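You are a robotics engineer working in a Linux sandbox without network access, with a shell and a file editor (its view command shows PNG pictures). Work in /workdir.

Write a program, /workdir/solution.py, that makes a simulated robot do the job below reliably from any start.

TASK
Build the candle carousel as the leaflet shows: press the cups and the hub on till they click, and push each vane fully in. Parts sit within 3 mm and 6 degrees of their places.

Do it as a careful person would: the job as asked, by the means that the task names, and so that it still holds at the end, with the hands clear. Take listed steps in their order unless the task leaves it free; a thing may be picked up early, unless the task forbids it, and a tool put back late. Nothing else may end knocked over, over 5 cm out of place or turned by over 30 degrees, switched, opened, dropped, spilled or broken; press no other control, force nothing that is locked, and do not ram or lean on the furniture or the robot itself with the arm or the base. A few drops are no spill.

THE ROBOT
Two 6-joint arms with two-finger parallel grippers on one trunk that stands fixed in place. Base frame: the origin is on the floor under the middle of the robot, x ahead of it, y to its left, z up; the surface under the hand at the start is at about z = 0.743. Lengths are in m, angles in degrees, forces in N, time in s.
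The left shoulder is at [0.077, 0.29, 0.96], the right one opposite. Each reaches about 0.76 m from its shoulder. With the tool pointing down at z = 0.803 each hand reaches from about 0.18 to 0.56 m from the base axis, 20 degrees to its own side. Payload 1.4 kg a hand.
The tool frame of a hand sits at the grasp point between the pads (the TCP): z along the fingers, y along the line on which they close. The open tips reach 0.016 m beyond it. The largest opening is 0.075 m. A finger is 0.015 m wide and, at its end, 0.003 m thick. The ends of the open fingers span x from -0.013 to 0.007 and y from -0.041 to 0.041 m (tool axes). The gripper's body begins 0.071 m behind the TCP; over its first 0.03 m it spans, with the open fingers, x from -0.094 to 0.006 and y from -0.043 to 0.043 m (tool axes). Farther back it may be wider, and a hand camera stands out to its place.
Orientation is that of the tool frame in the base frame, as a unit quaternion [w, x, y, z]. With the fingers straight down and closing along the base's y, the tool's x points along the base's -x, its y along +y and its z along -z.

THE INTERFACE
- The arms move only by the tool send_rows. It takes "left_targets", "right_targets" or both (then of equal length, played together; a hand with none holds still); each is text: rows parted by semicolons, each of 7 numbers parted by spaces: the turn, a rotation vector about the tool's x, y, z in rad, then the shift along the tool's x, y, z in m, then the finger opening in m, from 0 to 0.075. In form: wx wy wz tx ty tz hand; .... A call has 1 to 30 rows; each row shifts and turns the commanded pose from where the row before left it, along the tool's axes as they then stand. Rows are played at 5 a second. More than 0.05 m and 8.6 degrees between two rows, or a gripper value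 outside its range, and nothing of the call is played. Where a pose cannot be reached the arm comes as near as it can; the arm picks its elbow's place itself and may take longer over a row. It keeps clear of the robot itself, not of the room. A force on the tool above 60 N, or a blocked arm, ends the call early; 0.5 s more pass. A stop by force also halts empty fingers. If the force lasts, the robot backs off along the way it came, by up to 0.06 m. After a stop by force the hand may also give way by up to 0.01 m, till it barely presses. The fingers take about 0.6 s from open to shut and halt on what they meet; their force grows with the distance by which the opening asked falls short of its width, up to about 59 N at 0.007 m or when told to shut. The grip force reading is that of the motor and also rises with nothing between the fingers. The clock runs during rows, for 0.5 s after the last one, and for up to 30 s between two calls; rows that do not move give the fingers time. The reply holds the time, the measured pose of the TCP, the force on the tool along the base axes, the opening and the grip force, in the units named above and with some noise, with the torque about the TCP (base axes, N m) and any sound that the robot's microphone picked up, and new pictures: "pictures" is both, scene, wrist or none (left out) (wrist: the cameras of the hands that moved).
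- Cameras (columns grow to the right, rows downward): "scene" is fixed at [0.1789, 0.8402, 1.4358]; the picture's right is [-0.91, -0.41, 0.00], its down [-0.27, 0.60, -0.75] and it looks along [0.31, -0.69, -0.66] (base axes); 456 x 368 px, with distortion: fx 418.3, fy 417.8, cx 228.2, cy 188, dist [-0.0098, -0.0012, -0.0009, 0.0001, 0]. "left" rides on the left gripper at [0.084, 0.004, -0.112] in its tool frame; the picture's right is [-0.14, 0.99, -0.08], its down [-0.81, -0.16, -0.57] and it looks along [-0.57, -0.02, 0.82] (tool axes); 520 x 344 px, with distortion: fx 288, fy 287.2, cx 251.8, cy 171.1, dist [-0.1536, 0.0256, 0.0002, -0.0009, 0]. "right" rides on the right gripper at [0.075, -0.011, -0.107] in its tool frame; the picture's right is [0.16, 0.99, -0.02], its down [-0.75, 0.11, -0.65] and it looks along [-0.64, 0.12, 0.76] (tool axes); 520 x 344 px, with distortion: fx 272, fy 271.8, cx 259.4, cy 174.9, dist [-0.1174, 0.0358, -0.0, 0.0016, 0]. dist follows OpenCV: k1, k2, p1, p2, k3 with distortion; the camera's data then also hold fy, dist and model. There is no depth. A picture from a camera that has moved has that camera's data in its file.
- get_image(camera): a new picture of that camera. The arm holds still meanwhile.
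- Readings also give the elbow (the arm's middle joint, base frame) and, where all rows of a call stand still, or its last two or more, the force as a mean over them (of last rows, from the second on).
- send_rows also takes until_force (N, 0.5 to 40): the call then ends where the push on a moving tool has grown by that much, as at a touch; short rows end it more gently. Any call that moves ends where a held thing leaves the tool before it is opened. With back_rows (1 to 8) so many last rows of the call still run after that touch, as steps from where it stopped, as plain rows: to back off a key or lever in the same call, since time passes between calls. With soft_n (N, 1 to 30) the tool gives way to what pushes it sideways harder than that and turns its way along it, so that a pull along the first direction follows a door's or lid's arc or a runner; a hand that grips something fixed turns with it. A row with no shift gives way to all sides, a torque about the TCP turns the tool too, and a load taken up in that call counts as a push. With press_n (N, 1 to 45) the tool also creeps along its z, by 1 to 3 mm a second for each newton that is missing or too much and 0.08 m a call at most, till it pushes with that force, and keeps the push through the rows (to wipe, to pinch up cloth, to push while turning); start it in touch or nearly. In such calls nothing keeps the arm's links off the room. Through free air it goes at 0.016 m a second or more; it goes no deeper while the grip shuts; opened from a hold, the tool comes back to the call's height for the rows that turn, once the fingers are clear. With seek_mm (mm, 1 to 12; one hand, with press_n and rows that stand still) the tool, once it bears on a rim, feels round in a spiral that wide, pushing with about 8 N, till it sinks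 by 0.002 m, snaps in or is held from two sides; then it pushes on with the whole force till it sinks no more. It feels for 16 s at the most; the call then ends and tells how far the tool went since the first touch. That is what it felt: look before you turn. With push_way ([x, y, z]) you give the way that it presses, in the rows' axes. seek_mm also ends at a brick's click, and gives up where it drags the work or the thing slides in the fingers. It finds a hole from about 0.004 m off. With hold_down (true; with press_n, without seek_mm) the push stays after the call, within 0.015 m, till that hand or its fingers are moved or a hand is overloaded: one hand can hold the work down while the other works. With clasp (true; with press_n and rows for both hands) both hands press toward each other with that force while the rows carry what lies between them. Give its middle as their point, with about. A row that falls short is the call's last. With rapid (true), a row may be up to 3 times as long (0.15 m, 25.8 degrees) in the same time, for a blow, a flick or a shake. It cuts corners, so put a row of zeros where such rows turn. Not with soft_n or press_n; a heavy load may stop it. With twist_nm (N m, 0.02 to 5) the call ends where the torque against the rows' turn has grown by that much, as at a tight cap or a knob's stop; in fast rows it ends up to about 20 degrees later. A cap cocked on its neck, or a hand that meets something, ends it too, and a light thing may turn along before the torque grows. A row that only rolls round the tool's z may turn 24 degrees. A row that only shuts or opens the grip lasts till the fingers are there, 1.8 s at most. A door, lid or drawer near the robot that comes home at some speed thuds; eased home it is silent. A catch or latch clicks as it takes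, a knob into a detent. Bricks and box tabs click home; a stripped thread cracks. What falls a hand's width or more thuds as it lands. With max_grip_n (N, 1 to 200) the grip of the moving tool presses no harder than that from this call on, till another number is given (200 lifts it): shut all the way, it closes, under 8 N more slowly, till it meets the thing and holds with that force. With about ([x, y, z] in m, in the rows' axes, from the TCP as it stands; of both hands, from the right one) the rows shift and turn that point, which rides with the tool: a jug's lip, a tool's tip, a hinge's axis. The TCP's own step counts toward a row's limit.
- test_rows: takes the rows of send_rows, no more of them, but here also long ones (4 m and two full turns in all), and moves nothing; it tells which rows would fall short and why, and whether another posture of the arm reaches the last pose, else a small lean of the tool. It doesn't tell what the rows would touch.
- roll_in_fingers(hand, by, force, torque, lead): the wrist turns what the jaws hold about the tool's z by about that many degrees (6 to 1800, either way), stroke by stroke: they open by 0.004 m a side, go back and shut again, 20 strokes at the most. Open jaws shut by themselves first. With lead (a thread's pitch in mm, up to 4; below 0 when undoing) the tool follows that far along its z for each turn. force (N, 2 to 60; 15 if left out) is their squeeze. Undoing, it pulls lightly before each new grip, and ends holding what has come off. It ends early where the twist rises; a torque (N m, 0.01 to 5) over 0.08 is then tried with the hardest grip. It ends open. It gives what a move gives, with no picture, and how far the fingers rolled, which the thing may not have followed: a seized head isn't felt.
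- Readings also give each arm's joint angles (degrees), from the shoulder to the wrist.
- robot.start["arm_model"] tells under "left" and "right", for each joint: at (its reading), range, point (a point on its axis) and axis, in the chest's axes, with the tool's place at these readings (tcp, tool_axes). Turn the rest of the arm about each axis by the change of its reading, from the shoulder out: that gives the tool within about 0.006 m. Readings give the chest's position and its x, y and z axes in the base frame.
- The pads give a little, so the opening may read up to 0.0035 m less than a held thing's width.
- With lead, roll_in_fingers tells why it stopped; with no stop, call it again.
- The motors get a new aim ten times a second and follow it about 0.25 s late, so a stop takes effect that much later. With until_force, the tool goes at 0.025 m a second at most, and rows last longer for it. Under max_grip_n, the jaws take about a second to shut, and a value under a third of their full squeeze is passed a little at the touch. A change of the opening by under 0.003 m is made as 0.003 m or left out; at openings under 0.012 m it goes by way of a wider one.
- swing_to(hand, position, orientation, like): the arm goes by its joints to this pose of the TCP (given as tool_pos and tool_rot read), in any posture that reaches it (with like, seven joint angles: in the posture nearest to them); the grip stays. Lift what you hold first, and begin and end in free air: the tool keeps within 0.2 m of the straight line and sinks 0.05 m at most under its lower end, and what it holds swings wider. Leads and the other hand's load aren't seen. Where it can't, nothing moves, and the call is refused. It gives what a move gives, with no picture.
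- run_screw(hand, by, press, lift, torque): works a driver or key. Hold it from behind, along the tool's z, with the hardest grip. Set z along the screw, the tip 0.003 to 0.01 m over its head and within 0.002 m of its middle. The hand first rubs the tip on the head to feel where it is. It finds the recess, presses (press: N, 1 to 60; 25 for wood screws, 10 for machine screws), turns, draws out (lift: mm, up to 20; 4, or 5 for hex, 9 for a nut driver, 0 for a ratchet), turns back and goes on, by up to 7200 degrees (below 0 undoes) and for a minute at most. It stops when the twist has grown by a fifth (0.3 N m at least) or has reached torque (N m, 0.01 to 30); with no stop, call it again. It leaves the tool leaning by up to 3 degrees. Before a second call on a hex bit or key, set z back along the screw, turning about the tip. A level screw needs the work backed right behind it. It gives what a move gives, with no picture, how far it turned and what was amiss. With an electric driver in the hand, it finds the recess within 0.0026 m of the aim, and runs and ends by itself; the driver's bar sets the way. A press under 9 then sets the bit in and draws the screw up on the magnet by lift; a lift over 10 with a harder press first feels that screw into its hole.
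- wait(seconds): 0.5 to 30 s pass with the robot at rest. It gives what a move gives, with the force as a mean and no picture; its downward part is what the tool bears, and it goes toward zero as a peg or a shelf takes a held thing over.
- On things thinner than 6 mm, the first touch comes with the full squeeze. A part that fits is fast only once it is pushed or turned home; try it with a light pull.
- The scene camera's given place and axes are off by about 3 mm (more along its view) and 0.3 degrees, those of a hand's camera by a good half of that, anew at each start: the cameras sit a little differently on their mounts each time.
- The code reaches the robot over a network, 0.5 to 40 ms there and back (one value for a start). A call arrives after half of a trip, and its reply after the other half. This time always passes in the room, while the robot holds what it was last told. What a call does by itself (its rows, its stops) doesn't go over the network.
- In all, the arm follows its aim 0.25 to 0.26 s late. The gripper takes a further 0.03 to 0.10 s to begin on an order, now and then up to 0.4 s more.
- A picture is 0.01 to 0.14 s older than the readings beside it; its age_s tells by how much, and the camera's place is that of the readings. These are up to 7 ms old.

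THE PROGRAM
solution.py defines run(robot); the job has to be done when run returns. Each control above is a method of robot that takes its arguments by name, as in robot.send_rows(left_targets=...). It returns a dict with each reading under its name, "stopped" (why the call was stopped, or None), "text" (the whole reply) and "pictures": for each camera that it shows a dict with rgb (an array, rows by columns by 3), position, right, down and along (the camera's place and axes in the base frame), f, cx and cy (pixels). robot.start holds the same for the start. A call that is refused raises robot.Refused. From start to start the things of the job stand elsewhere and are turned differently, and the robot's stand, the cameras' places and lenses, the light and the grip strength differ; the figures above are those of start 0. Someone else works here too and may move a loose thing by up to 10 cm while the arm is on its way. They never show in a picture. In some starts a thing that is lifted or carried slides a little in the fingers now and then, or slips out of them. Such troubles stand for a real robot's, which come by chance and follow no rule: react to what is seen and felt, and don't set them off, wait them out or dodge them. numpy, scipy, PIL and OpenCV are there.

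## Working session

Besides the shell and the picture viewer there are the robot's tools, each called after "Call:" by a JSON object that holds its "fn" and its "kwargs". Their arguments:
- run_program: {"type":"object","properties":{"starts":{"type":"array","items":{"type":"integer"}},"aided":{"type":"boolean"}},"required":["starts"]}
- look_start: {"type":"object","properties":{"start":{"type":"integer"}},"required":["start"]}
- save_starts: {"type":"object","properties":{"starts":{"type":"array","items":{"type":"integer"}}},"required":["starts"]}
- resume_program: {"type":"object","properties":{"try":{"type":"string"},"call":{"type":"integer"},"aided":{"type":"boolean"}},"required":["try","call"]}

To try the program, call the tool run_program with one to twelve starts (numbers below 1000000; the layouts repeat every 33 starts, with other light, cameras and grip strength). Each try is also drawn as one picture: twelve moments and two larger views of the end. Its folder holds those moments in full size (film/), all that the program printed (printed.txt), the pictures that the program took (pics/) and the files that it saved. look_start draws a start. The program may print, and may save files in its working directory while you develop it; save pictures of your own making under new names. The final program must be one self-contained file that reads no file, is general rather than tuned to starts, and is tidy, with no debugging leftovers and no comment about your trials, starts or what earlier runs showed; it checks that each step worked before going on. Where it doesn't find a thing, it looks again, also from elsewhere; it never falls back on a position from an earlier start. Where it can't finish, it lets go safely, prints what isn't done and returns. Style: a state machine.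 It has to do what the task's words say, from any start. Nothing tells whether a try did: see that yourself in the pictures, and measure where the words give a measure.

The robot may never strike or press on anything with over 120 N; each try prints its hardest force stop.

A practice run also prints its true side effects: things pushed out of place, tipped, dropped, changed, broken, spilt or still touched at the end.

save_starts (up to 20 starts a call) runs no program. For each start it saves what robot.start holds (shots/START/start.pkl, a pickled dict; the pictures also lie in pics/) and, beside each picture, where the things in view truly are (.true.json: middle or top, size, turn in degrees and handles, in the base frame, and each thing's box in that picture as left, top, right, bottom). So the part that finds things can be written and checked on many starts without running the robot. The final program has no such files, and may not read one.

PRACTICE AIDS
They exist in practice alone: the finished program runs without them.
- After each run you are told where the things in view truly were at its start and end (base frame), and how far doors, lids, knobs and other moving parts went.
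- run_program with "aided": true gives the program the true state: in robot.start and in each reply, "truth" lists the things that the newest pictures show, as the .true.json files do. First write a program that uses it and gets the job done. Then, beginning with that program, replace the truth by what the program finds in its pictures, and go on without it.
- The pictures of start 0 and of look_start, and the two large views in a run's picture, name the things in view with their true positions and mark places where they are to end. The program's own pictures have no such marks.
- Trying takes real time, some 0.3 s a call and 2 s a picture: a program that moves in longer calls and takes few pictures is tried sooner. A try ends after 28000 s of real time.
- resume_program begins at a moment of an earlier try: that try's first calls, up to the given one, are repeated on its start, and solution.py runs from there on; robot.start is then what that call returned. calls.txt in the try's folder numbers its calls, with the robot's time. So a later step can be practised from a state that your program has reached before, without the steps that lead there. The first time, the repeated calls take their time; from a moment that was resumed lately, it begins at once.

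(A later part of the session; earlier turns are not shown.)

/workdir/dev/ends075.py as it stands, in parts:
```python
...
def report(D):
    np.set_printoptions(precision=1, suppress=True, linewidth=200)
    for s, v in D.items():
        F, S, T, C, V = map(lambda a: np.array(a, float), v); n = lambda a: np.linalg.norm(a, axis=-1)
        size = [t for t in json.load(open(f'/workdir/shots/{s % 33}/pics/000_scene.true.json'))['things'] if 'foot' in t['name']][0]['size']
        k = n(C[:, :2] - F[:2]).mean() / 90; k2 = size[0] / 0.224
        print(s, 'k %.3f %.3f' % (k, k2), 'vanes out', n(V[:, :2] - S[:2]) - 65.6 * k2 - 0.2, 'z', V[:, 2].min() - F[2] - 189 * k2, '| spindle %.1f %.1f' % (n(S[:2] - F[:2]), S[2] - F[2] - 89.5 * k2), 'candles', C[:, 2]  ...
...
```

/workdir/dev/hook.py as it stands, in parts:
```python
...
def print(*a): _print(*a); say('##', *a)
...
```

Call:
{"fn": "run_program", "kwargs": {"starts": [325,326,327,328,329,330,331,332,333,334]}}

```text
start 325: the program ran to its end; ended at 2697 s after 1907 calls; force stops 2, the hardest at 60 N; side effects: none; picture: runs/078_start325/film.png
truly, at the start (base frame, m): carousel foot middle [0.536, 0.066, 0.774], turned 172.0 degrees; carousel spindle middle [0.645, -0.255, 0.844], turned -46.0 degrees; little fir middle [0.323, -0.052, 0.767], turned 121.0 degrees; little fir middle [0.385, 0.333, 0.767], turned 139.0 degrees; little fir middle [0.279, 0.391, 0.767], turned 0.0 degrees; red candle middle [0.305, 0.104, 0.771], turned -170.0 degrees; red candle middle [0.341, 0.127, 0.771], turned -45.0 degrees; red candle middle [0.506, -0.095, 0.771], turned 167.0 degrees; red candle middle [0.349, 0.022, 0.771], turned -130.0 degrees; fan vane middle [0.449, 0.404, 0.751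], turned -80.0 degrees; fan vane middle [0.511, 0.415, 0.751], turned -80.0 degrees; fan vane middle [0.572, 0.426, 0.751], turned -80.0 degrees; fan vane middle [0.471, 0.285, 0.751], turned -80.0 degrees; fan vane middle [0.533, 0.296, 0.751], turned -80.0 degrees; fan vane middle [0.594, 0.307, 0.751], turned -80.0 degrees; candle cup middle [0.348, -0.24, 0.749], turned 81.0 degrees
truly, at the end (base frame, m): carousel foot middle [0.457, -0.1, 0.774], turned -153.0 degrees; carousel spindle middle [0.457, -0.101, 0.87], turned -153.0 degrees; little fir middle [0.432, -0.139, 0.803], turned -76.0 degrees; little fir middle [0.503, -0.103, 0.803], turned -104.0 degrees; little fir middle [0.436, -0.06, 0.803], turned -168.0 degrees; red candle middle [0.487, -0.009, 0.805], turned 156.0 degrees; red candle middle [0.548, -0.13, 0.805], turned -92.0 degrees; red candle middle [0.427, -0.192, 0.805], turned 148.0 degrees; red candle middle [0.365, -0.07, 0.805], turned -132.0 degrees; fan vane middle [0.436, -0.168, 0.977], turned -108.0 degrees; fan vane middle [0.387, -0.116, 0.977], turned -168.0 degrees; fan vane middle [0.409, -0.048, 0.977], turned 133.0 degrees; fan vane middle [0.527, -0.085, 0.977], turned 12.0 degrees; fan vane middle [0.505, -0.153, 0.977], turned -48.0 degrees; fan vane middle [0.478, -0.033, 0.977], turned 72.0 degrees; candle cup middle [0.487, -0.009, 0.768], turned -149.0 degrees
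A cup is fitted.
Setback in 'press': stopped in row 1 (right hand): the force on the tool passed its limit at 60 N (the readings are from after the stop); the commanded pose is now the measured one
A cup is fitted.
A cup is fitted.
Setback in 'press': stopped in row 3 (right hand): the force on the tool passed its limit at 60 N (the readings are from after the stop); the commanded pose is now the measured one
A cup is fitted.
A candle is fitted.
A candle is fitted.
A candle is fitted.
A candle is fitted.
A spindle is fitted.
A fir is fitted.
A fir is fitted.
A fir is fitted.
Setback in 'lift': stopped in row 4 (right hand): the held thing left the tool; the commanded pose is now the measured one
A hub is fitted.
A vane is fitted.
A vane is fitted.
A vane is fitted.
A vane is fitted.
A vane is fitted.
Setback in 'review': a vane is not where it was
A vane is fitted.
The carousel is built.

start 326: the program ran to its end; ended at 2737 s after 1953 calls; force stops 1, the hardest at 60 N; side effects: none; picture: runs/078_start326/film.png
truly, at the start (base frame, m): carousel foot middle [0.561, -0.119, 0.771], turned -104.0 degrees; carousel spindle middle [0.612, -0.408, 0.841], turned -43.0 degrees; little fir middle [0.462, -0.236, 0.764], turned -42.0 degrees; little fir middle [0.394, -0.131, 0.764], turned 144.0 degrees; little fir middle [0.376, 0.179, 0.764], turned 169.0 degrees; red candle middle [0.625, -0.28, 0.767], turned -163.0 degrees; red candle middle [0.391, 0.229, 0.767], turned 15.0 degrees; red candle middle [0.714, -0.184, 0.767], turned 67.0 degrees; red candle middle [0.386, -0.235, 0.767], turned 88.0 degrees; fan vane middle [0.546, 0.23, 0.748], turned -94.0 degrees; fan vane middle [0.608, 0.225, 0.748], turned -94.0 degrees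; fan vane middle [0.671, 0.221, 0.748], turned -94.0 degrees; fan vane middle [0.535, 0.099, 0.748], turned -94.0 degrees; fan vane middle [0.598, 0.094, 0.748], turned -94.0 degrees; fan vane middle [0.661, 0.089, 0.748], turned -94.0 degrees; candle cup middle [0.387, -0.035, 0.746], turned -145.0 degrees
truly, at the end (base frame, m): carousel foot middle [0.403, -0.192, 0.771], turned -73.0 degrees; carousel spindle middle [0.403, -0.193, 0.867], turned -103.0 degrees; little fir middle [0.357, -0.183, 0.8], turned 33.0 degrees; little fir middle [0.434, -0.159, 0.8], turned 178.0 degrees; little fir middle [0.416, -0.237, 0.8], turned -27.0 degrees; red candle middle [0.357, -0.278, 0.802], turned -164.0 degrees; red candle middle [0.448, -0.107, 0.802], turned -12.0 degrees; red candle middle [0.488, -0.238, 0.802], turned 41.0 degrees; red candle middle [0.318, -0.147, 0.802], turned 104.0 degrees; fan vane middle [0.388, -0.263, 0.974], turned -102.0 degrees; fan vane middle [0.335, -0.215, 0.974], turned -162.0 degrees; fan vane middle [0.35, -0.145, 0.974], turned 138.0 degrees; fan vane middle [0.418, -0.123, 0.974], turned 78.0 degrees; fan vane middle [0.455, -0.24, 0.974], turned -42.0 degrees; fan vane middle [0.471, -0.171, 0.974], turned 18.0 degrees; candle cup middle [0.357, -0.278, 0.765], turned 172.0 degrees
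A cup is fitted.
A cup is fitted.
Setback in 'press': stopped in row 3 (right hand): the force on the tool passed its limit at 60 N (the readings are from after the stop); the commanded pose is now the measured one
A cup is fitted.
A cup is fitted.
A candle is fitted.
A candle is fitted.
A candle is fitted.
A candle is fitted.
A spindle is fitted.
A fir is fitted.
A fir is fitted.
A fir is fitted.
A hub is fitted.
Setback in 'lift': stopped in row 4 (left hand): the held thing left the tool; the commanded pose is now the measured one
A vane is fitted.
A vane is fitted.
A vane is fitted.
A vane is fitted.
A vane is fitted.
A vane is fitted.
The carousel is built.

start 327: the program ran to its end; ended at 3056 s after 2200 calls; force stops 1, the hardest at 60 N; side effects: none; picture: runs/078_start327/film.png
truly, at the start (base frame, m): carousel foot middle [0.525, -0.086, 0.77], turned -82.0 degrees; carousel spindle middle [0.552, -0.309, 0.838], turned -100.0 degrees; little fir middle [0.444, -0.303, 0.764], turned -62.0 degrees; little fir middle [0.377, 0.298, 0.764], turned 162.0 degrees; little fir middle [0.632, 0.355, 0.764], turned 163.0 degrees; red candle middle [0.346, -0.269, 0.767], turned 148.0 degrees; red candle middle [0.331, -0.175, 0.767], turned 26.0 degrees; red candle middle [0.377, -0.09, 0.767], turned -5.0 degrees; red candle middle [0.457, -0.24, 0.767], turned -40.0 degrees; fan vane middle [0.535, 0.236, 0.747], turned -93.0 degrees; fan vane middle [0.595, 0.233, 0.747], turned -93.0 degrees; fan vane middle [0.654, 0.23, 0.747], turned -93.0 degrees; fan vane middle [0.528, 0.109, 0.747], turned -93.0 degrees; fan vane middle [0.588, 0.106, 0.747], turned -93.0 degrees; fan vane middle [0.648, 0.103, 0.747], turned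 -93.0 degrees; candle cup middle [0.353, -0.355, 0.746], turned -120.0 degrees
truly, at the end (base frame, m): carousel foot middle [0.394, -0.142, 0.77], turned -65.0 degrees; carousel spindle middle [0.394, -0.142, 0.863], turned 106.0 degrees; little fir middle [0.437, -0.129, 0.798], turned 166.0 degrees; little fir middle [0.362, -0.112, 0.798], turned 30.0 degrees; little fir middle [0.384, -0.186, 0.798], turned -44.0 degrees; red candle middle [0.481, -0.173, 0.8], turned 112.0 degrees; red candle middle [0.426, -0.055, 0.8], turned 34.0 degrees; red candle middle [0.306, -0.111, 0.8], turned 5.0 degrees; red candle middle [0.363, -0.23, 0.8], turned -43.0 degrees; fan vane middle [0.378, -0.21, 0.967], turned -104.0 degrees; fan vane middle [0.328, -0.162, 0.967], turned -164.0 degrees; fan vane middle [0.343, -0.094, 0.967], turned 136.0 degrees; fan vane middle [0.46, -0.123, 0.967], turned 16.0 degrees; fan vane middle [0.41, -0.075, 0.967], turned 76.0 degrees; fan vane middle [0.445, -0.19, 0.967], turned -44.0 degrees; candle cup middle [0.363, -0.23, 0.765], turned -94.0 degrees
A cup is fitted.
Setback in 'press': stopped in row 3 (right hand): the force on the tool passed its limit at 60 N (the readings are from after the stop); the commanded pose is now the measured one
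A cup is fitted.
A cup is fitted.
A cup is fitted.
A candle is fitted.
A candle is fitted.
A candle is fitted.
A candle is fitted.
A spindle is fitted.
A fir is fitted.
A fir is fitted.
A fir is fitted.
A hub is fitted.
A vane is fitted.
A vane is fitted.
A vane is fitted.
A vane is fitted.
A vane is fitted.
A vane is fitted.
The carousel is built.

start 328: the program ran to its end; ended at 2186 s after 1617 calls; force stops 0; side effects: none; picture: runs/078_start328/film.png
truly, at the start (base frame, m): carousel foot middle [0.463, 0.016, 0.777], turned -103.0 degrees; carousel spindle middle [0.484, -0.261, 0.84], turned -75.0 degrees; little fir middle [0.279, 0.284, 0.771], turned 67.0 degrees; little fir middle [0.278, 0.412, 0.771], turned 73.0 degrees; little fir middle [0.388, -0.37, 0.771], turned -8.0 degrees; red candle middle [0.385, -0.15, 0.774], turned -151.0 degrees; red candle middle [0.447, -0.388, 0.774], turned 172.0 degrees; red candle middle [0.372, 0.279, 0.774], turned -57.0 degrees; red candle middle [0.315, -0.291, 0.774], turned 68.0 degrees; fan vane middle [0.468, 0.371, 0.758], turned -93.0 degrees; fan vane middle [0.528, 0.368, 0.758], turned -93.0 degrees; fan vane middle [0.589, 0.365, 0.758], turned -93.0 degrees; fan vane middle [0.461, 0.239, 0.758], turned -93.0 degrees; fan vane middle [0.521, 0.236, 0.758], turned -93.0 degrees; fan vane middle [0.581, 0.232, 0.758], turned -93.0 degrees; candle cup middle [0.298, 0.121, 0.755], turned -48.0 degrees
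truly, at the end (base frame, m): carousel foot middle [0.447, -0.069, 0.777], turned -59.0 degrees; carousel spindle middle [0.446, -0.069, 0.863], turned 133.0 degrees; little fir middle [0.407, -0.057, 0.803], turned -40.0 degrees; little fir middle [0.456, -0.109, 0.803], turned 114.0 degrees; little fir middle [0.477, -0.041, 0.803], turned 177.0 degrees; red candle middle [0.468, 0.014, 0.805], turned -150.0 degrees; red candle middle [0.426, -0.152, 0.805], turned -159.0 degrees; red candle middle [0.363, -0.048, 0.805], turned -102.0 degrees; red candle middle [0.53, -0.09, 0.805], turned 56.0 degrees; fan vane middle [0.385, -0.085, 0.958], turned -165.0 degrees; fan vane middle [0.43, -0.13, 0.958], turned -105.0 degrees; fan vane middle [0.402, -0.024, 0.958], turned 135.0 degrees; fan vane middle [0.463, -0.008, 0.958], turned 75.0 degrees; fan vane middle [0.508, -0.053, 0.958], turned 15.0 degrees; fan vane middle [0.491, -0.114, 0.958], turned -45.0 degrees; candle cup middle [0.468, 0.014, 0.773], turned 42.0 degrees
A cup is fitted.
A cup is fitted.
A cup is fitted.
A cup is fitted.
A candle is fitted.
A candle is fitted.
A candle is fitted.
A candle is fitted.
A spindle is fitted.
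A fir is fitted.
A fir is fitted.
A fir is fitted.
A hub is fitted.
A vane is fitted.
A vane is fitted.
A vane is fitted.
A vane is fitted.
A vane is fitted.
A vane is fitted.
The carousel is built.

start 329: the program ran to its end; ended at 2393 s after 1800 calls; force stops 0; side effects: none; picture: runs/078_start329/film.png
truly, at the start (base frame, m): carousel foot middle [0.509, -0.121, 0.784], turned -94.0 degrees; carousel spindle middle [0.515, -0.37, 0.85], turned 132.0 degrees; little fir middle [0.328, -0.322, 0.778], turned 15.0 degrees; little fir middle [0.329, -0.041, 0.778], turned -61.0 degrees; little fir middle [0.669, -0.064, 0.778], turned -147.0 degrees; red candle middle [0.384, 0.307, 0.781], turned -22.0 degrees; red candle middle [0.349, 0.001, 0.781], turned 171.0 degrees; red candle middle [0.422, -0.376, 0.781], turned 88.0 degrees; red candle middle [0.436, 0.273, 0.781], turned -170.0 degrees; fan vane middle [0.555, 0.271, 0.764], turned -87.0 degrees; fan vane middle [0.615, 0.274, 0.764], turned -87.0 degrees; fan vane middle [0.676, 0.277, 0.764], turned -87.0 degrees; fan vane middle [0.562, 0.131, 0.764], turned -87.0 degrees; fan vane middle [0.622, 0.134, 0.764], turned -87.0 degrees; fan vane middle [0.683, 0.137, 0.764], turned -87.0 degrees; candle cup middle [0.369, -0.23, 0.762], turned -25.0 degrees
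truly, at the end (base frame, m): carousel foot middle [0.446, -0.111, 0.784], turned -67.0 degrees; carousel spindle middle [0.446, -0.111, 0.873], turned 30.0 degrees; little fir middle [0.404, -0.111, 0.811], turned 44.0 degrees; little fir middle [0.468, -0.148, 0.811], turned -166.0 degrees; little fir middle [0.468, -0.074, 0.811], turned 78.0 degrees; red candle middle [0.48, -0.027, 0.813], turned -60.0 degrees; red candle middle [0.364, -0.078, 0.813], turned 163.0 degrees; red candle middle [0.529, -0.144, 0.813], turned 125.0 degrees; red candle middle [0.413, -0.194, 0.813], turned 138.0 degrees; fan vane middle [0.464, -0.174, 0.973], turned -75.0 degrees; fan vane middle [0.4, -0.158, 0.973], turned -135.0 degrees; fan vane middle [0.383, -0.094, 0.973], turned 165.0 degrees; fan vane middle [0.493, -0.064, 0.973], turned 45.0 degrees; fan vane middle [0.429, -0.047, 0.973], turned 105.0 degrees; fan vane middle [0.51, -0.127, 0.973], turned -15.0 degrees; candle cup middle [0.48, -0.028, 0.779], turned -48.0 degrees
A cup is fitted.
A cup is fitted.
A cup is fitted.
A cup is fitted.
A candle is fitted.
A candle is fitted.
A candle is fitted.
A candle is fitted.
A spindle is fitted.
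A fir is fitted.
A fir is fitted.
A fir is fitted.
A hub is fitted.
The vane did not go home; trying again.
A vane is fitted.
A vane is fitted.
A vane is fitted.
A vane is fitted.
A vane is fitted.
A vane is fitted.
The carousel is built.

start 330: the program ran to its end; ended at 2326 s after 1715 calls; force stops 0; side effects: none; picture: runs/078_start330/film.png
truly, at the start (base frame, m): carousel foot middle [0.483, 0.079, 0.778], turned -70.0 degrees; carousel spindle middle [0.631, -0.128, 0.84], turned -159.0 degrees; little fir middle [0.321, 0.012, 0.772], turned 152.0 degrees; little fir middle [0.368, -0.139, 0.772], turned -95.0 degrees; little fir middle [0.44, -0.233, 0.772], turned -125.0 degrees; red candle middle [0.299, 0.369, 0.775], turned 165.0 degrees; red candle middle [0.667, 0.072, 0.775], turned 104.0 degrees; red candle middle [0.298, 0.474, 0.775], turned -37.0 degrees; red candle middle [0.322, -0.092, 0.775], turned 118.0 degrees; fan vane middle [0.433, 0.466, 0.758], turned -91.0 degrees; fan vane middle [0.499, 0.465, 0.758], turned -91.0 degrees; fan vane middle [0.565, 0.464, 0.758], turned -91.0 degrees; fan vane middle [0.43, 0.332, 0.758], turned -91.0 degrees; fan vane middle [0.497, 0.331, 0.758], turned -91.0 degrees; fan vane middle [0.563, 0.33, 0.758], turned -91.0 degrees; candle cup middle [0.3, 0.134, 0.756], turned 66.0 degrees
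truly, at the end (base frame, m): carousel foot middle [0.437, 0.046, 0.778], turned -122.0 degrees; carousel spindle middle [0.437, 0.046, 0.863], turned 5.0 degrees; little fir middle [0.4, 0.063, 0.804], turned -117.0 degrees; little fir middle [0.471, 0.069, 0.804], turned 57.0 degrees; little fir middle [0.44, 0.005, 0.804], turned 42.0 degrees; red candle middle [0.418, 0.13, 0.805], turned 89.0 degrees; red candle middle [0.456, -0.037, 0.805], turned 88.0 degrees; red candle middle [0.354, 0.028, 0.805], turned -144.0 degrees; red candle middle [0.52, 0.065, 0.805], turned 145.0 degrees; fan vane middle [0.379, 0.072, 0.958], turned 156.0 degrees; fan vane middle [0.431, 0.109, 0.958], turned 96.0 degrees; fan vane middle [0.386, 0.009, 0.958], turned -144.0 degrees; fan vane middle [0.443, -0.017, 0.958], turned -84.0 degrees; fan vane middle [0.494, 0.02, 0.958], turned -24.0 degrees; candle cup middle [0.52, 0.065, 0.773], turned -12.0 degrees; candle cup middle [0.353, 0.027, 0.773], turned -167.0 degrees
Setback in 'review': a foot is not where it was
A cup is fitted.
A cup is fitted.
A cup is fitted.
A cup is fitted.
A candle is fitted.
A candle is fitted.
A candle is fitted.
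A candle is fitted.
A spindle is fitted.
A fir is fitted.
A fir is fitted.
A fir is fitted.
A hub is fitted.
A vane is fitted.
A vane is fitted.
A vane is fitted.
A vane is fitted.
A vane is fitted.
A vane is fitted.
The carousel is built.

start 331: the program ran to its end; ended at 2484 s after 1760 calls; force stops 0; side effects: none; picture: runs/078_start331/film.png
truly, at the start (base frame, m): carousel foot middle [0.564, 0.049, 0.779], turned -103.0 degrees; carousel spindle middle [0.617, -0.272, 0.845], turned 107.0 degrees; little fir middle [0.466, -0.252, 0.773], turned 120.0 degrees; little fir middle [0.379, 0.331, 0.773], turned -119.0 degrees; little fir middle [0.352, -0.117, 0.773], turned -17.0 degrees; red candle middle [0.345, 0.141, 0.776], turned -171.0 degrees; red candle middle [0.314, 0.33, 0.776], turned 81.0 degrees; red candle middle [0.375, -0.174, 0.776], turned -74.0 degrees; red candle middle [0.439, -0.363, 0.776], turned -116.0 degrees; fan vane middle [0.49, 0.389, 0.758], turned -87.0 degrees; fan vane middle [0.557, 0.393, 0.758], turned -87.0 degrees; fan vane middle [0.625, 0.396, 0.758], turned -87.0 degrees; fan vane middle [0.496, 0.266, 0.758], turned -87.0 degrees; fan vane middle [0.563, 0.269, 0.758], turned -87.0 degrees; fan vane middle [0.631, 0.272, 0.758], turned -87.0 degrees; candle cup middle [0.37, -0.072, 0.756], turned -109.0 degrees
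truly, at the end (base frame, m): carousel foot middle [0.411, 0.01, 0.779], turned -117.0 degrees; carousel spindle middle [0.411, 0.01, 0.869], turned -153.0 degrees; little fir middle [0.454, 0.008, 0.806], turned -90.0 degrees; little fir middle [0.387, -0.026, 0.806], turned -121.0 degrees; little fir middle [0.391, 0.048, 0.806], turned -172.0 degrees; red candle middle [0.44, -0.076, 0.808], turned 177.0 degrees; red candle middle [0.325, -0.019, 0.808], turned 11.0 degrees; red candle middle [0.382, 0.095, 0.808], turned -41.0 degrees; red candle middle [0.497, 0.038, 0.808], turned -67.0 degrees; fan vane middle [0.406, -0.057, 0.97], turned -94.0 degrees; fan vane middle [0.351, -0.019, 0.97], turned -154.0 degrees; fan vane middle [0.356, 0.047, 0.97], turned 146.0 degrees; fan vane middle [0.471, 0.039, 0.97], turned 25.0 degrees; fan vane middle [0.416, 0.076, 0.97], turned 86.0 degrees; fan vane middle [0.466, -0.028, 0.97], turned -34.0 degrees; candle cup middle [0.382, 0.095, 0.774], turned -108.0 degrees
A cup is fitted.
A cup is fitted.
A cup is fitted.
Setback in 'carry': a hub is not where it was
A cup is fitted.
A candle is fitted.
A candle is fitted.
A candle is fitted.
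A candle is fitted.
A spindle is fitted.
A fir is fitted.
A fir is fitted.
A fir is fitted.
A hub is fitted.
A vane is fitted.
A vane is fitted.
A vane is fitted.
A vane is fitted.
Setback in 'lift': stopped in row 5 (left hand): the held thing left the tool; the commanded pose is now the measured one
A vane is fitted.
A vane is fitted.
The carousel is built.

start 332: the program ran to its end; ended at 2402 s after 1759 calls; force stops 1, the hardest at 60 N; side effects: none; picture: runs/078_start332/film.png
truly, at the start (base frame, m): carousel foot middle [0.541, -0.006, 0.77], turned -59.0 degrees; carousel spindle middle [0.702, -0.21, 0.834], turned -30.0 degrees; little fir middle [0.348, -0.013, 0.764], turned -100.0 degrees; little fir middle [0.335, 0.467, 0.764], turned -26.0 degrees; little fir middle [0.407, -0.216, 0.764], turned 100.0 degrees; red candle middle [0.503, -0.345, 0.767], turned -61.0 degrees; red candle middle [0.307, 0.418, 0.767], turned -96.0 degrees; red candle middle [0.495, -0.181, 0.767], turned 128.0 degrees; red candle middle [0.324, -0.057, 0.767], turned -178.0 degrees; fan vane middle [0.456, 0.336, 0.75], turned -74.0 degrees; fan vane middle [0.518, 0.353, 0.75], turned -74.0 degrees; fan vane middle [0.58, 0.371, 0.75], turned -74.0 degrees; fan vane middle [0.489, 0.218, 0.75], turned -74.0 degrees; fan vane middle [0.551, 0.236, 0.75], turned -74.0 degrees; fan vane middle [0.613, 0.253, 0.75], turned -74.0 degrees; candle cup middle [0.441, -0.302, 0.747], turned 102.0 degrees
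truly, at the end (base frame, m): carousel foot middle [0.452, -0.085, 0.77], turned -65.0 degrees; carousel spindle middle [0.452, -0.085, 0.857], turned 3.0 degrees; little fir middle [0.415, -0.066, 0.796], turned -111.0 degrees; little fir middle [0.487, -0.062, 0.796], turned 139.0 degrees; little fir middle [0.454, -0.127, 0.796], turned 117.0 degrees; red candle middle [0.534, -0.116, 0.798], turned -37.0 degrees; red candle middle [0.482, -0.003, 0.798], turned -177.0 degrees; red candle middle [0.37, -0.055, 0.799], turned 153.0 degrees; red candle middle [0.422, -0.168, 0.798], turned 177.0 degrees; fan vane middle [0.424, -0.144, 0.955], turned -116.0 degrees; fan vane middle [0.489, -0.139, 0.955], turned -56.0 degrees; fan vane middle [0.387, -0.09, 0.955], turned -176.0 degrees; fan vane middle [0.48, -0.027, 0.955], turned 64.0 degrees; fan vane middle [0.415, -0.031, 0.955], turned 124.0 degrees; fan vane middle [0.517, -0.08, 0.955], turned 4.0 degrees; candle cup middle [0.369, -0.055, 0.766], turned 140.0 degrees
A cup is fitted.
A cup is fitted.
A cup is fitted.
Setback in 'press': stopped in row 3 (right hand): the force on the tool passed its limit at 60 N (the readings are from after the stop); the commanded pose is now the measured one
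A cup is fitted.
A candle is fitted.
A candle is fitted.
A candle is fitted.
A candle is fitted.
A spindle is fitted.
A fir is fitted.
A fir is fitted.
A fir is fitted.
A hub is fitted.
A vane is fitted.
A vane is fitted.
A vane is fitted.
A vane is fitted.
A vane is fitted.
A vane is fitted.
The carousel is built.

start 333: the program ran to its end; ended at 2385 s after 1765 calls; force stops 0; side effects: none; picture: runs/078_start333/film.png
truly, at the start (base frame, m): carousel foot middle [0.467, -0.024, 0.785], turned -101.0 degrees; carousel spindle middle [0.48, -0.279, 0.854], turned -10.0 degrees; little fir middle [0.305, -0.05, 0.779], turned 60.0 degrees; little fir middle [0.425, 0.41, 0.779], turned 21.0 degrees; little fir middle [0.628, -0.111, 0.779], turned 84.0 degrees; red candle middle [0.365, 0.368, 0.782], turned -97.0 degrees; red candle middle [0.284, -0.151, 0.782], turned 40.0 degrees; red candle middle [0.343, -0.364, 0.782], turned -18.0 degrees; red candle middle [0.273, 0.055, 0.782], turned -17.0 degrees; fan vane middle [0.475, 0.307, 0.762], turned -90.0 degrees; fan vane middle [0.54, 0.306, 0.762], turned -90.0 degrees; fan vane middle [0.606, 0.306, 0.762], turned -90.0 degrees; fan vane middle [0.474, 0.173, 0.762], turned -90.0 degrees; fan vane middle [0.54, 0.173, 0.762], turned -90.0 degrees; fan vane middle [0.605, 0.172, 0.762], turned -90.0 degrees; candle cup middle [0.338, -0.427, 0.761], turned 179.0 degrees
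truly, at the end (base frame, m): carousel foot middle [0.464, -0.023, 0.785], turned -11.0 degrees; carousel spindle middle [0.464, -0.023, 0.879], turned -123.0 degrees; little fir middle [0.461, -0.068, 0.813], turned -92.0 degrees; little fir middle [0.504, -0.002, 0.813], turned -143.0 degrees; little fir middle [0.426, 0.002, 0.813], turned -42.0 degrees; red candle middle [0.411, 0.056, 0.815], turned -152.0 degrees; red candle middle [0.542, 0.031, 0.815], turned 74.0 degrees; red candle middle [0.385, -0.075, 0.815], turned 31.0 degrees; red candle middle [0.517, -0.101, 0.815], turned -58.0 degrees; fan vane middle [0.401, -0.053, 0.984], turned -154.0 degrees; fan vane middle [0.459, -0.092, 0.984], turned -94.0 degrees; fan vane middle [0.406, 0.016, 0.984], turned 146.0 degrees; fan vane middle [0.526, 0.008, 0.984], turned 26.0 degrees; fan vane middle [0.469, 0.047, 0.984], turned 86.0 degrees; fan vane middle [0.522, -0.062, 0.984], turned -34.0 degrees; candle cup middle [0.542, 0.03, 0.78], turned -148.0 degrees
A cup is fitted.
A cup is fitted.
A cup is fitted.
A cup is fitted.
A candle is fitted.
A candle is fitted.
A candle is fitted.
A candle is fitted.
A spindle is fitted.
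A fir is fitted.
A fir is fitted.
A fir is fitted.
A hub is fitted.
Setback in 'lift': stopped in row 4 (left hand): the held thing left the tool; the commanded pose is now the measured one
A vane is fitted.
A vane is fitted.
A vane is fitted.
A vane is fitted.
Setback in 'lift': stopped in row 6 (left hand): the held thing left the tool; the commanded pose is now the measured one
A vane is fitted.
A vane is fitted.
The carousel is built.

start 334: the program ran to its end; ended at 2398 s after 1763 calls; force stops 2, the hardest at 62 N; side effects: none; picture: runs/078_start334/film.png
truly, at the start (base frame, m): carousel foot middle [0.503, 0.125, 0.786], turned -83.0 degrees; carousel spindle middle [0.608, -0.098, 0.855], turned -84.0 degrees; little fir middle [0.368, -0.047, 0.779], turned -145.0 degrees; little fir middle [0.385, 0.45, 0.779], turned -159.0 degrees; little fir middle [0.478, -0.076, 0.779], turned -165.0 degrees; red candle middle [0.688, 0.159, 0.783], turned 13.0 degrees; red candle middle [0.35, 0.209, 0.783], turned -13.0 degrees; red candle middle [0.403, 0.616, 0.783], turned -75.0 degrees; red candle middle [0.329, 0.019, 0.783], turned 53.0 degrees; fan vane middle [0.48, 0.465, 0.762], turned -86.0 degrees; fan vane middle [0.548, 0.469, 0.762], turned -86.0 degrees; fan vane middle [0.615, 0.474, 0.762], turned -86.0 degrees; fan vane middle [0.49, 0.327, 0.762], turned -86.0 degrees; fan vane middle [0.558, 0.332, 0.762], turned -86.0 degrees; fan vane middle [0.625, 0.337, 0.762], turned -86.0 degrees; candle cup middle [0.346, 0.095, 0.761], turned 8.0 degrees
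truly, at the end (base frame, m): carousel foot middle [0.379, 0.044, 0.786], turned 53.0 degrees; carousel spindle middle [0.379, 0.044, 0.881], turned 129.0 degrees; little fir middle [0.415, 0.072, 0.814], turned 58.0 degrees; little fir middle [0.387, -0.001, 0.814], turned -118.0 degrees; little fir middle [0.337, 0.06, 0.814], turned 98.0 degrees; red candle middle [0.474, 0.057, 0.816], turned 19.0 degrees; red candle middle [0.366, 0.139, 0.817], turned -20.0 degrees; red candle middle [0.285, 0.032, 0.817], turned -173.0 degrees; red candle middle [0.392, -0.051, 0.817], turned 46.0 degrees; fan vane middle [0.37, 0.114, 0.987], turned 97.0 degrees; fan vane middle [0.314, 0.071, 0.987], turned 157.0 degrees; fan vane middle [0.323, 0.001, 0.987], turned -143.0 degrees; fan vane middle [0.389, -0.026, 0.987], turned -83.0 degrees; fan vane middle [0.444, 0.017, 0.987], turned -23.0 degrees; fan vane middle [0.435, 0.087, 0.987], turned 37.0 degrees; candle cup middle [0.474, 0.057, 0.78], turned 76.0 degrees
Setback in 'press': stopped in row 2 (right hand): the force on the tool passed its limit at 62 N (the readings are from after the stop); the commanded pose is now the measured one
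A cup is fitted.
A cup is fitted.
A cup is fitted.
Setback in 'press': stopped in row 3 (right hand): the force on the tool passed its limit at 60 N (the readings are from after the stop); the commanded pose is now the measured one
A cup is fitted.
A candle is fitted.
A candle is fitted.
A candle is fitted.
A candle is fitted.
A spindle is fitted.
A fir is fitted.
A fir is fitted.
A fir is fitted.
A hub is fitted.
A vane is fitted.
A vane is fitted.
A vane is fitted.
A vane is fitted.
A vane is fitted.
A vane is fitted.
The carousel is built.
```

```bash
cd /workdir && cat dev/ends075.py | cut -c1-260 | tail -30 && cat dev/last.py && python dev/last.py 078; ls tmp/last*.png
```

```text
import numpy as np, json
# foot(xyz,turn), spindle(xyz,turn), firs, candles, vanes(xyz,turn): from the run's reply, mm
D = {
300: ([468,-25,785,-12],[467,-24,879,-141],[[451,-66,813],[512,-17,813],[439,11,813]],[[416,55,816],[546,27,815],[389,-77,815],[519,-104,816]],[[402,-49,984,-159],[456,-93,984,-99],[413,19,984,141],[478,44,984,81],[532,0,984,21],[522,-68,984,-39]]),
301: ([378,47,786,141],[378,47,881,130],[[412,77,814],[386,2,814],[335,62,814]],[[283,37,817],[473,57,817],[368,142,816],[388,-48,817]],[[350,112,987,113],[308,55,987,173],[336,-10,987,-127],[406,-18,987,-67],[448,39,987,-7],[420,104,987,53]]),
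302: ([443,94,774,-27],[443,94,858,-153],[[483,92,799],[421,60,799],[424,130,799]],[[418,174,801],[469,14,801],[523,119,801],[363,69,801]],[[436,32,951,-97],[385,69,951,-157],[392,132,951,143],[500,119,951,23],[450,157,951,83],[494,56,951,-37]]),
303: ([405,-123,777,-63],[405,-122,868,-33],[[385,-84,805],[448,-125,805],[381,-159,805]],[[376,-209,807],[433,-36,807],[318,-94,807],[491,-151,807]],[[392,-56,969,101],[341,-101,969,161],[353,-167,969,-139],[468,-144,969,-19],[418,-189,969,-79],[457,-77,969,4
304: ([352,-51,767,-51],[352,-51,851,117],[[318,-29,792],[388,-32,792],[350,-92,792]],[[361,33,794],[344,-135,794],[437,-59,794],[268,-43,794]],[[297,-82,946,-151],[351,-114,946,-91],[298,-19,946,149],[407,-20,946,29],[406,-83,946,-31],[353,12,946,89]]),
305: ([394,7,767,-127],[394,7,855,71],[[433,-7,794],[362,-21,794],[386,48,794]],[[406,-80,795],[306,-4,795],[481,19,795],[382,95,797]],[[353,58,953,128],[330,-3,953,-172],[370,-53,953,-112],[434,-44,953,-52],[458,17,953,8],[417,67,953,68]]),
306: ([412,-113,779,-64],[412,-113,865,9],[[418,-154,805],[443,-87,805],[374,-98,805]],[[493,-140,807],[439,-32,807],[330,-86,807]],[[354,-140,960,-155],[406,-176,960,-95],[359,-76,960,145],[417,-50,960,85],[469,-86,960,25],[463,-149,960,-35]]),
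307: ([454,47,778,148],[453,47,869,32],[[477,11,806],[473,86,806],[410,46,806]],[[475,-41,808],[433,135,808],[365,26,808],[542,68,808]],[[388,60,969,169],[431,111,969,109],[410,-3,970,-131],[475,-16,970,-71],[519,34,969,-11],[497,98,969,49]]),
308: ([422,-80,778,-62],[422,-80,866,-149],[[402,-117,805],[400,-44,805],[464,-79,805]],[[448,4,807],[337,-55,808],[397,-165,807],[507,-105,807]],[[406,-17,965,104],[359,-63,965,164],[376,-126,965,-136],[485,-98,965,-16],[439,-143,965,-76],[469,-34,965,44]]),
309: ([480,-94,777,114],[480,-94,865,-23],[[522,-89,803],[463,-133,803],[455,-60,803]],[[511,-10,805],[563,-125,805],[397,-62,805],[449,-177,805]],[[488,-159,964,-83],[428,-133,964,-143],[420,-68,964,157],[472,-29,964,97],[533,-54,964,37],[541,-120,964,-23]]),
310: ([410,1,786,139],[410,1,874,-53],[[449,-15,812],[377,-25,812],[405,42,812]],[[417,-87,814],[498,8,815],[403,89,814],[322,-5,814]],[[403,-64,972,-97],[351,-25,972,-157],[358,40,972,143],[470,27,972,23],[418,66,972,83],[462,-38,972,-37]]),
311: ([421,-83,786,-59],[421,-83,876,-164],[[463,-94,813],[391,-115,813],[409,-42,813]],[[333,-61,815],[509,-106,815],[443,5,815],[399,-171,815]],[[422,-150,977,-89],[363,-118,977,-149],[362,-51,977,151],[478,-49,977,31],[420,-16,977,91],[479,-116,977,-29]]),
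}
def report(D):
    np.set_printoptions(precision=1, suppress=True, linewidth=200)
    for s, v in D.items():
        F, S, T, C, V = map(lambda a: np.array(a, float), v); n = lambda a: np.linalg.norm(a, axis=-1)
        size = [t for t in json.load(open(f'/workdir/shots/{s % 33}/pics/000_scene.true.json'))['things'] if 'foot' in t['name']][0]['size']
        k = n(C[:, :2] - F[:2]).mean() / 90; k2 = size[0] / 0.224
        print(s, 'k %.3f %.3f' % (k, k2), 'vanes out', n(V[:, :2] - S[:2]) - 65.6 * k2 - 0.2, 'z', V[:, 2].min() - F[2] - 189 * k2, '| spindle %.1f %.1f' % (n(S[:2] - F[:2]), S[2] - F[2] - 89.5 * k2), 'candles', C[:, 2] - F[2] - 29 * k2, 'firs', T[:, 2] - F[2]
if __name__ == '__main__': report(D)
import glob, sys, cv2, numpy as np
runs = sorted(glob.glob(f'/workdir/runs/{sys.argv[1]}_*'))
for n, group in enumerate((runs[:6], runs[6:])):
    rows = []
    for r in group:
        F = sorted((f for f in glob.glob(r + '/pics/*.png') if 'scene' not in f), key=lambda p: int(p.split('/')[-1].split('_')[0]))[-4:]
        ims = [cv2.imread(f)[::-1, ::-1][40:, 90:430].copy() for f in (F[0], F[3])]
        cv2.putText(ims[0], r[-3:], (5, 295), 0, 0.8, (0, 255, 255), 2); rows.append(np.hstack(ims))
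    if rows: cv2.imwrite(f'/workdir/tmp/last{n}.png', np.vstack([np.hstack(rows[i:i + 2]) for i in range(0, len(rows) - 1, 2)]))
tmp/last0.png
tmp/last1.png
```

```bash
cd /workdir/dev && cat > ends078.py <<'EOF'
from ends075 import report
D = {
325: ([457,-100,774,-153],[457,-101,870,-153],[[432,-139,803],[503,-103,803],[436,-60,803]],[[487,-9,805],[548,-130,805],[427,-192,805],[365,-70,805]],[[436,-168,977,-108],[387,-116,977,-168],[409,-48,977,133],[527,-85,977,12],[505,-153,977,-48],[478,-33,977,72]]),
326: ([403,-192,771,-73],[403,-193,867,-103],[[357,-183,800],[434,-159,800],[416,-237,800]],[[357,-278,802],[448,-107,802],[488,-238,802],[318,-147,802]],[[388,-263,974,-102],[335,-215,974,-162],[350,-145,974,138],[418,-123,974,78],[455,-240,974,-42],[471,-171,974,18]]),
327: ([394,-142,770,-65],[394,-142,863,106],[[437,-129,798],[362,-112,798],[384,-186,798]],[[481,-173,800],[426,-55,800],[306,-111,800],[363,-230,800]],[[378,-210,967,-104],[328,-162,967,-164],[343,-94,967,136],[460,-123,967,16],[410,-75,967,76],[445,-190,967,-44]]),
328: ([447,-69,777,-59],[446,-69,863,133],[[407,-57,803],[456,-109,803],[477,-41,803]],[[468,14,805],[426,-152,805],[363,-48,805],[530,-90,805]],[[385,-85,958,-165],[430,-130,958,-105],[402,-24,958,135],[463,-8,958,75],[508,-53,958,15],[491,-114,958,-45]]),
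329: ([446,-111,784,-67],[446,-111,873,30],[[404,-111,811],[468,-148,811],[468,-74,811]],[[480,-27,813],[364,-78,813],[529,-144,813],[413,-194,813]],[[464,-174,973,-75],[400,-158,973,-135],[383,-94,973,165],[493,-64,973,45],[429,-47,973,105],[510,-127,973,-15]]),
330: ([437,46,778,-122],[437,46,863,5],[[400,63,804],[471,69,804],[440,5,804]],[[418,130,805],[456,-37,805],[354,28,805],[520,65,805]],[[379,72,958,156],[431,109,958,96],[386,9,958,-144],[443,-17,958,-84],[494,20,958,-24]]),
331: ([411,10,779,-117],[411,10,869,-153],[[454,8,806],[387,-26,806],[391,48,806]],[[440,-76,808],[325,-19,808],[382,95,808],[497,38,808]],[[406,-57,970,-94],[351,-19,970,-154],[356,47,970,146],[471,39,970,25],[416,76,970,86],[466,-28,970,-34]]),
332: ([452,-85,770,-65],[452,-85,857,3],[[415,-66,796],[487,-62,796],[454,-127,796]],[[534,-116,798],[482,-3,798],[370,-55,799],[422,-168,798]],[[424,-144,955,-116],[489,-139,955,-56],[387,-90,955,-176],[480,-27,955,64],[415,-31,955,124],[517,-80,955,4]]),
333: ([464,-23,785,-11],[464,-23,879,-123],[[461,-68,813],[504,-2,813],[426,2,813]],[[411,56,815],[542,31,815],[385,-75,815],[517,-101,815]],[[401,-53,984,-154],[459,-92,984,-94],[406,16,984,146],[526,8,984,26],[469,47,984,86],[522,-62,984,-34]]),
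334: ([379,44,786,53],[379,44,881,129],[[415,72,814],[387,-1,814],[337,60,814]],[[474,57,816],[366,139,817],[285,32,817],[392,-51,817]],[[370,114,987,97],[314,71,987,157],[323,1,987,-143],[389,-26,987,-83],[444,17,987,-23],[435,87,987,37]]),
}
report(D)
EOF
python ends078.py; tail -3 ends075.py | cut -c250-
```

```text
325 k 1.070 1.071 vanes out [-0.3  1.1  1.   1.3  0.3  0.7] z 0.5 | spindle 1.0 0.1 candles [-0.1 -0.1 -0.1 -0.1] firs [0.1 0.1 0.1]
326 k 1.074 1.071 vanes out [ 1.1  1.   1.   1.1 -0.4  1. ] z 0.5 | spindle 1.0 0.1 candles [-0.1 -0.1 -0.1 -0.1] firs [0.1 0.1 0.1]
327 k 1.032 1.036 vanes out [1.7 0.8 1.9 0.5 0.7 1.9] z 1.2499999999999716 | spindle 0.0 0.3 candles [-0. -0. -0. -0.] firs [0. 0. 0.]
328 k 0.954 0.955 vanes out [0.2 0.2 0.1 0.5 1.2 0.8] z 0.4375 | spindle 1.0 0.5 candles [0.3 0.3 0.3 0.3] firs [0.2 0.2 0.2]
329 k 0.993 0.996 vanes out [ 0.   0.3 -0.3  1.   0.7  0.5] z 0.84375 | spindle 0.0 -0.1 candles [0.1 0.1 0.1 0.1] firs [0.1 0.1 0.1]
330 k 0.948 0.951 vanes out [1.  0.7 0.4 0.7 0.1] z 0.28125 | spindle 0.0 -0.1 candles [-0.6 -0.6 -0.6 -0.6] firs [0.3 0.3 0.3]
331 k 1.005 1.004 vanes out [1.1 0.5 0.2 0.5 0.1 0.8] z 1.1562499999999716 | spindle 0.0 0.1 candles [-0.1 -0.1 -0.1 -0.1] firs [-0.1 -0.1 -0.1]
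332 k 0.974 0.978 vanes out [1.  1.1 0.9 0.1 1.1 0.9] z 0.21875 | spindle 0.0 -0.5 candles [-0.4 -0.4  0.6 -0.4] firs [-0.4 -0.4 -0.4]
333 k 1.052 1.049 vanes out [0.8 0.2 0.9 0.3 1.2 0.9] z 0.71875 | spindle 0.0 0.1 candles [-0.4 -0.4 -0.4 -0.4] firs [-0.3 -0.3 -0.3]
334 k 1.062 1.062 vanes out [0.7 0.5 0.7 0.8 0.5 0.7] z 0.1875 | spindle 0.0 -0.1 candles [-0.8  0.2  0.2  0.2] firs [-0.7 -0.7 -0.7]

, 2] - F[2] - 27 * k2)
```

View /workdir/tmp/last0.png

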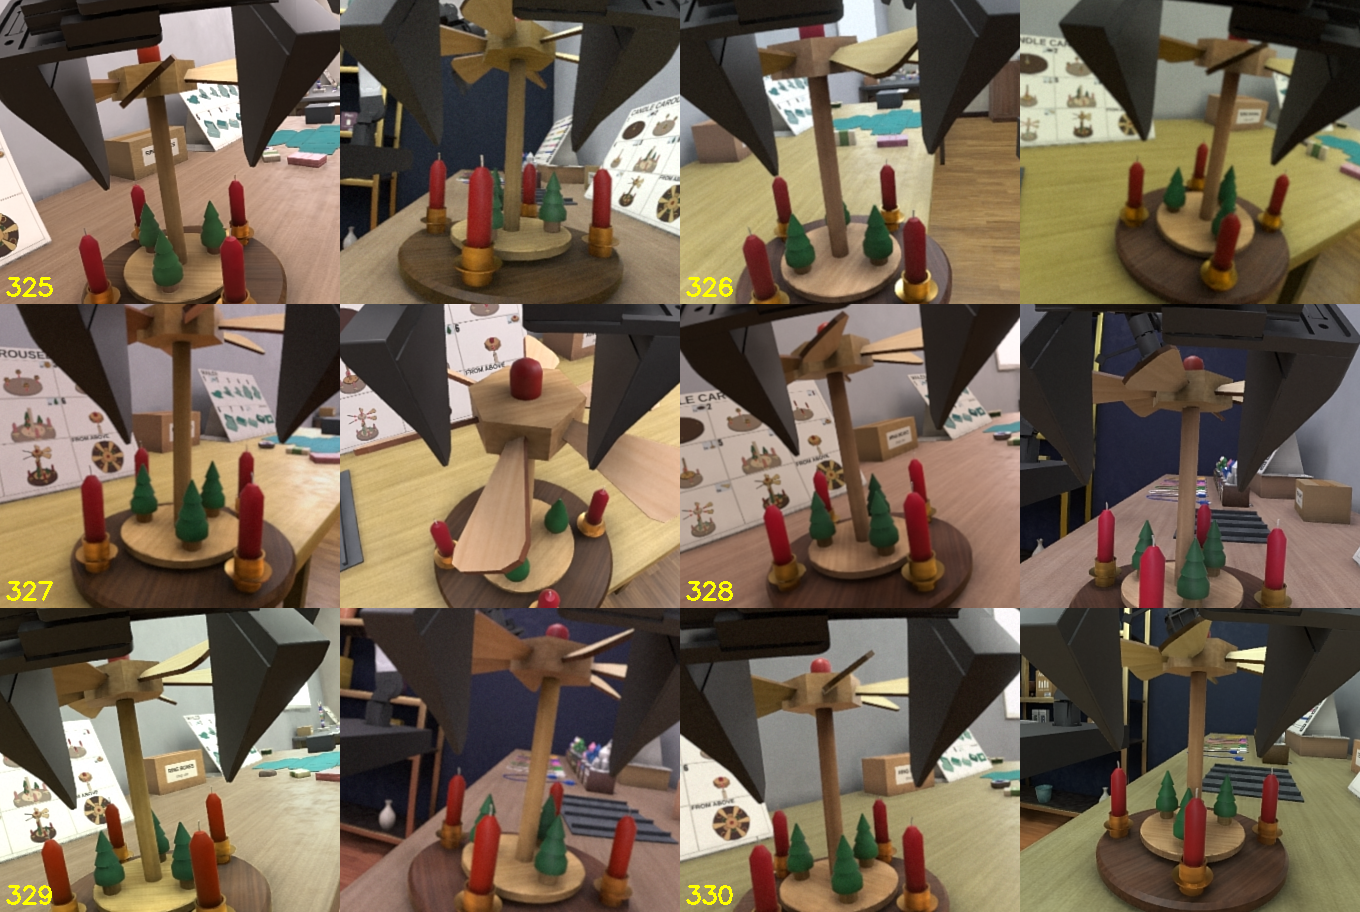

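View /workdir/tmp/last1.png

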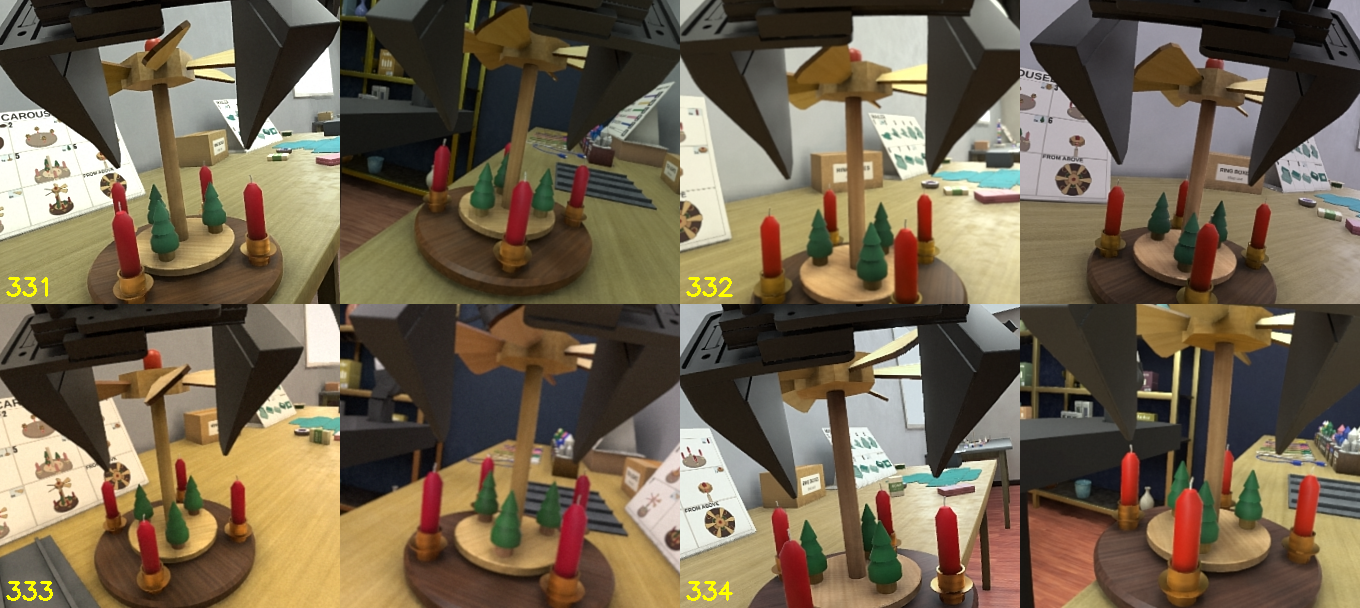

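View /workdir/runs/078_start330/film.png

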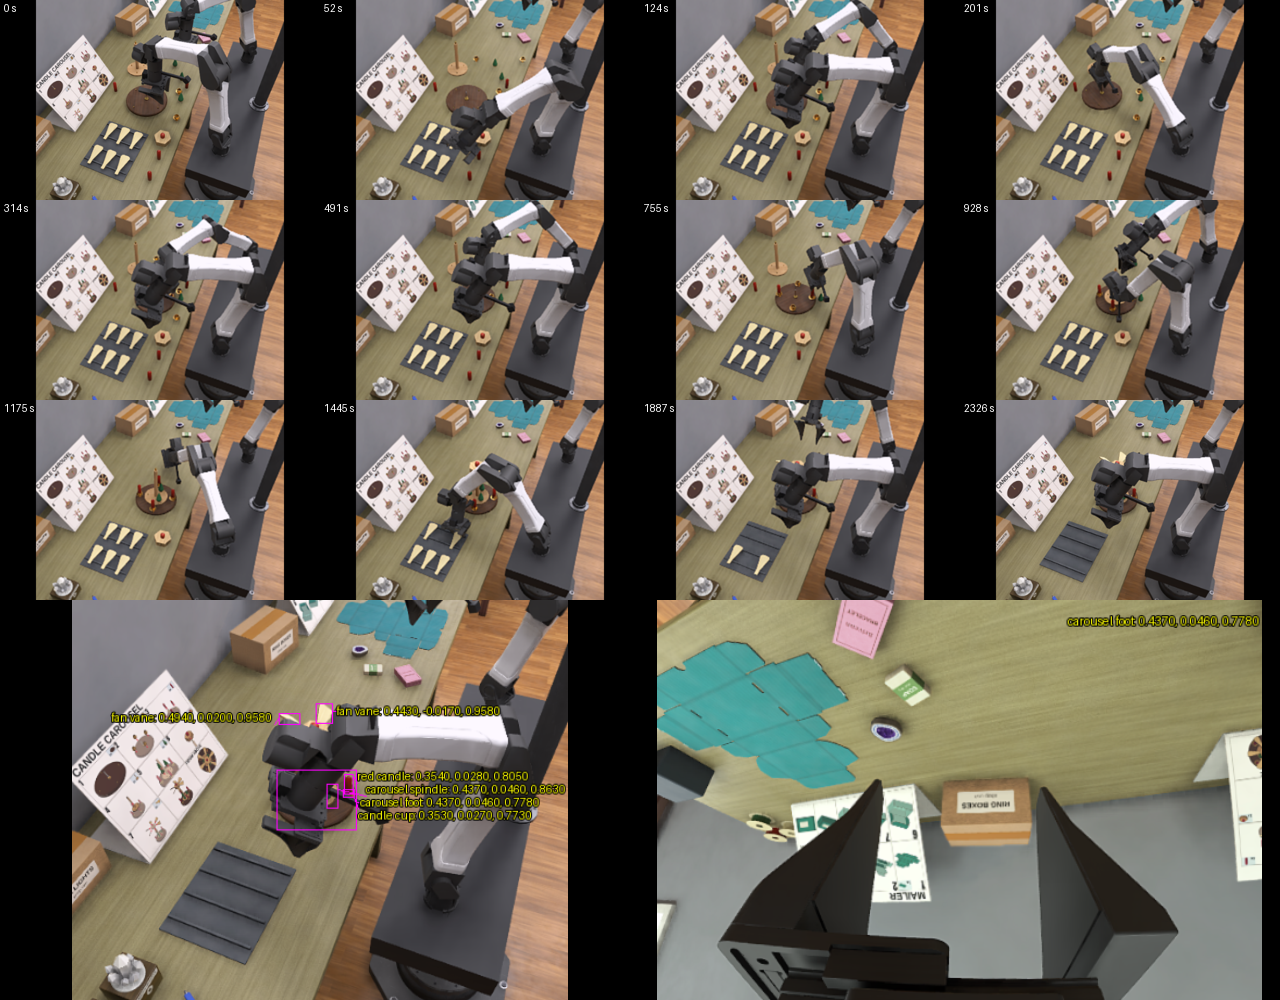

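```bash
cd /workdir && python - <<'EOF'
import glob, cv2, numpy as np
F = sorted((f for f in glob.glob('runs/078_start330/pics/*.png') if 'scene' not in f), key=lambda p: int(p.split('/')[-1].split('_')[0]))[-10:-4]
print(F)
ims = [cv2.imread(f)[::-1, ::-1] for f in F]
cv2.imwrite('tmp/a.png', np.vstack([np.hstack(ims[:3]), np.hstack(ims[3:])]))
EOF
for s in 325 326 327 328 329 330 331 332 333 334; do echo -n "$s: "; cmp runs/078_start$s/solution.py solution.py && echo same; done; md5sum solution.py; head -5 runs/078_start330/calls.txt | cut -c1-200; grep -ciE "snap|click" runs/078_start330/calls.txt
```

```text
['runs/078_start330/pics/1753_left.png', 'runs/078_start330/pics/1756_left.png', 'runs/078_start330/pics/1759_left.png', 'runs/078_start330/pics/1763_right.png', 'runs/078_start330/pics/1766_right.png', 'runs/078_start330/pics/1769_right.png']
325: same
326: same
327: same
328: same
329: same
330: same
331: same
332: same
333: same
334: same
01a8e9d7def3c10743e2eb9704a7d661  solution.py
1 0.7 s swing_to
2 4.9 s send_rows
3 5.6 s swing_to
4 9.1 s send_rows
5 9.8 s send_rows
0
```

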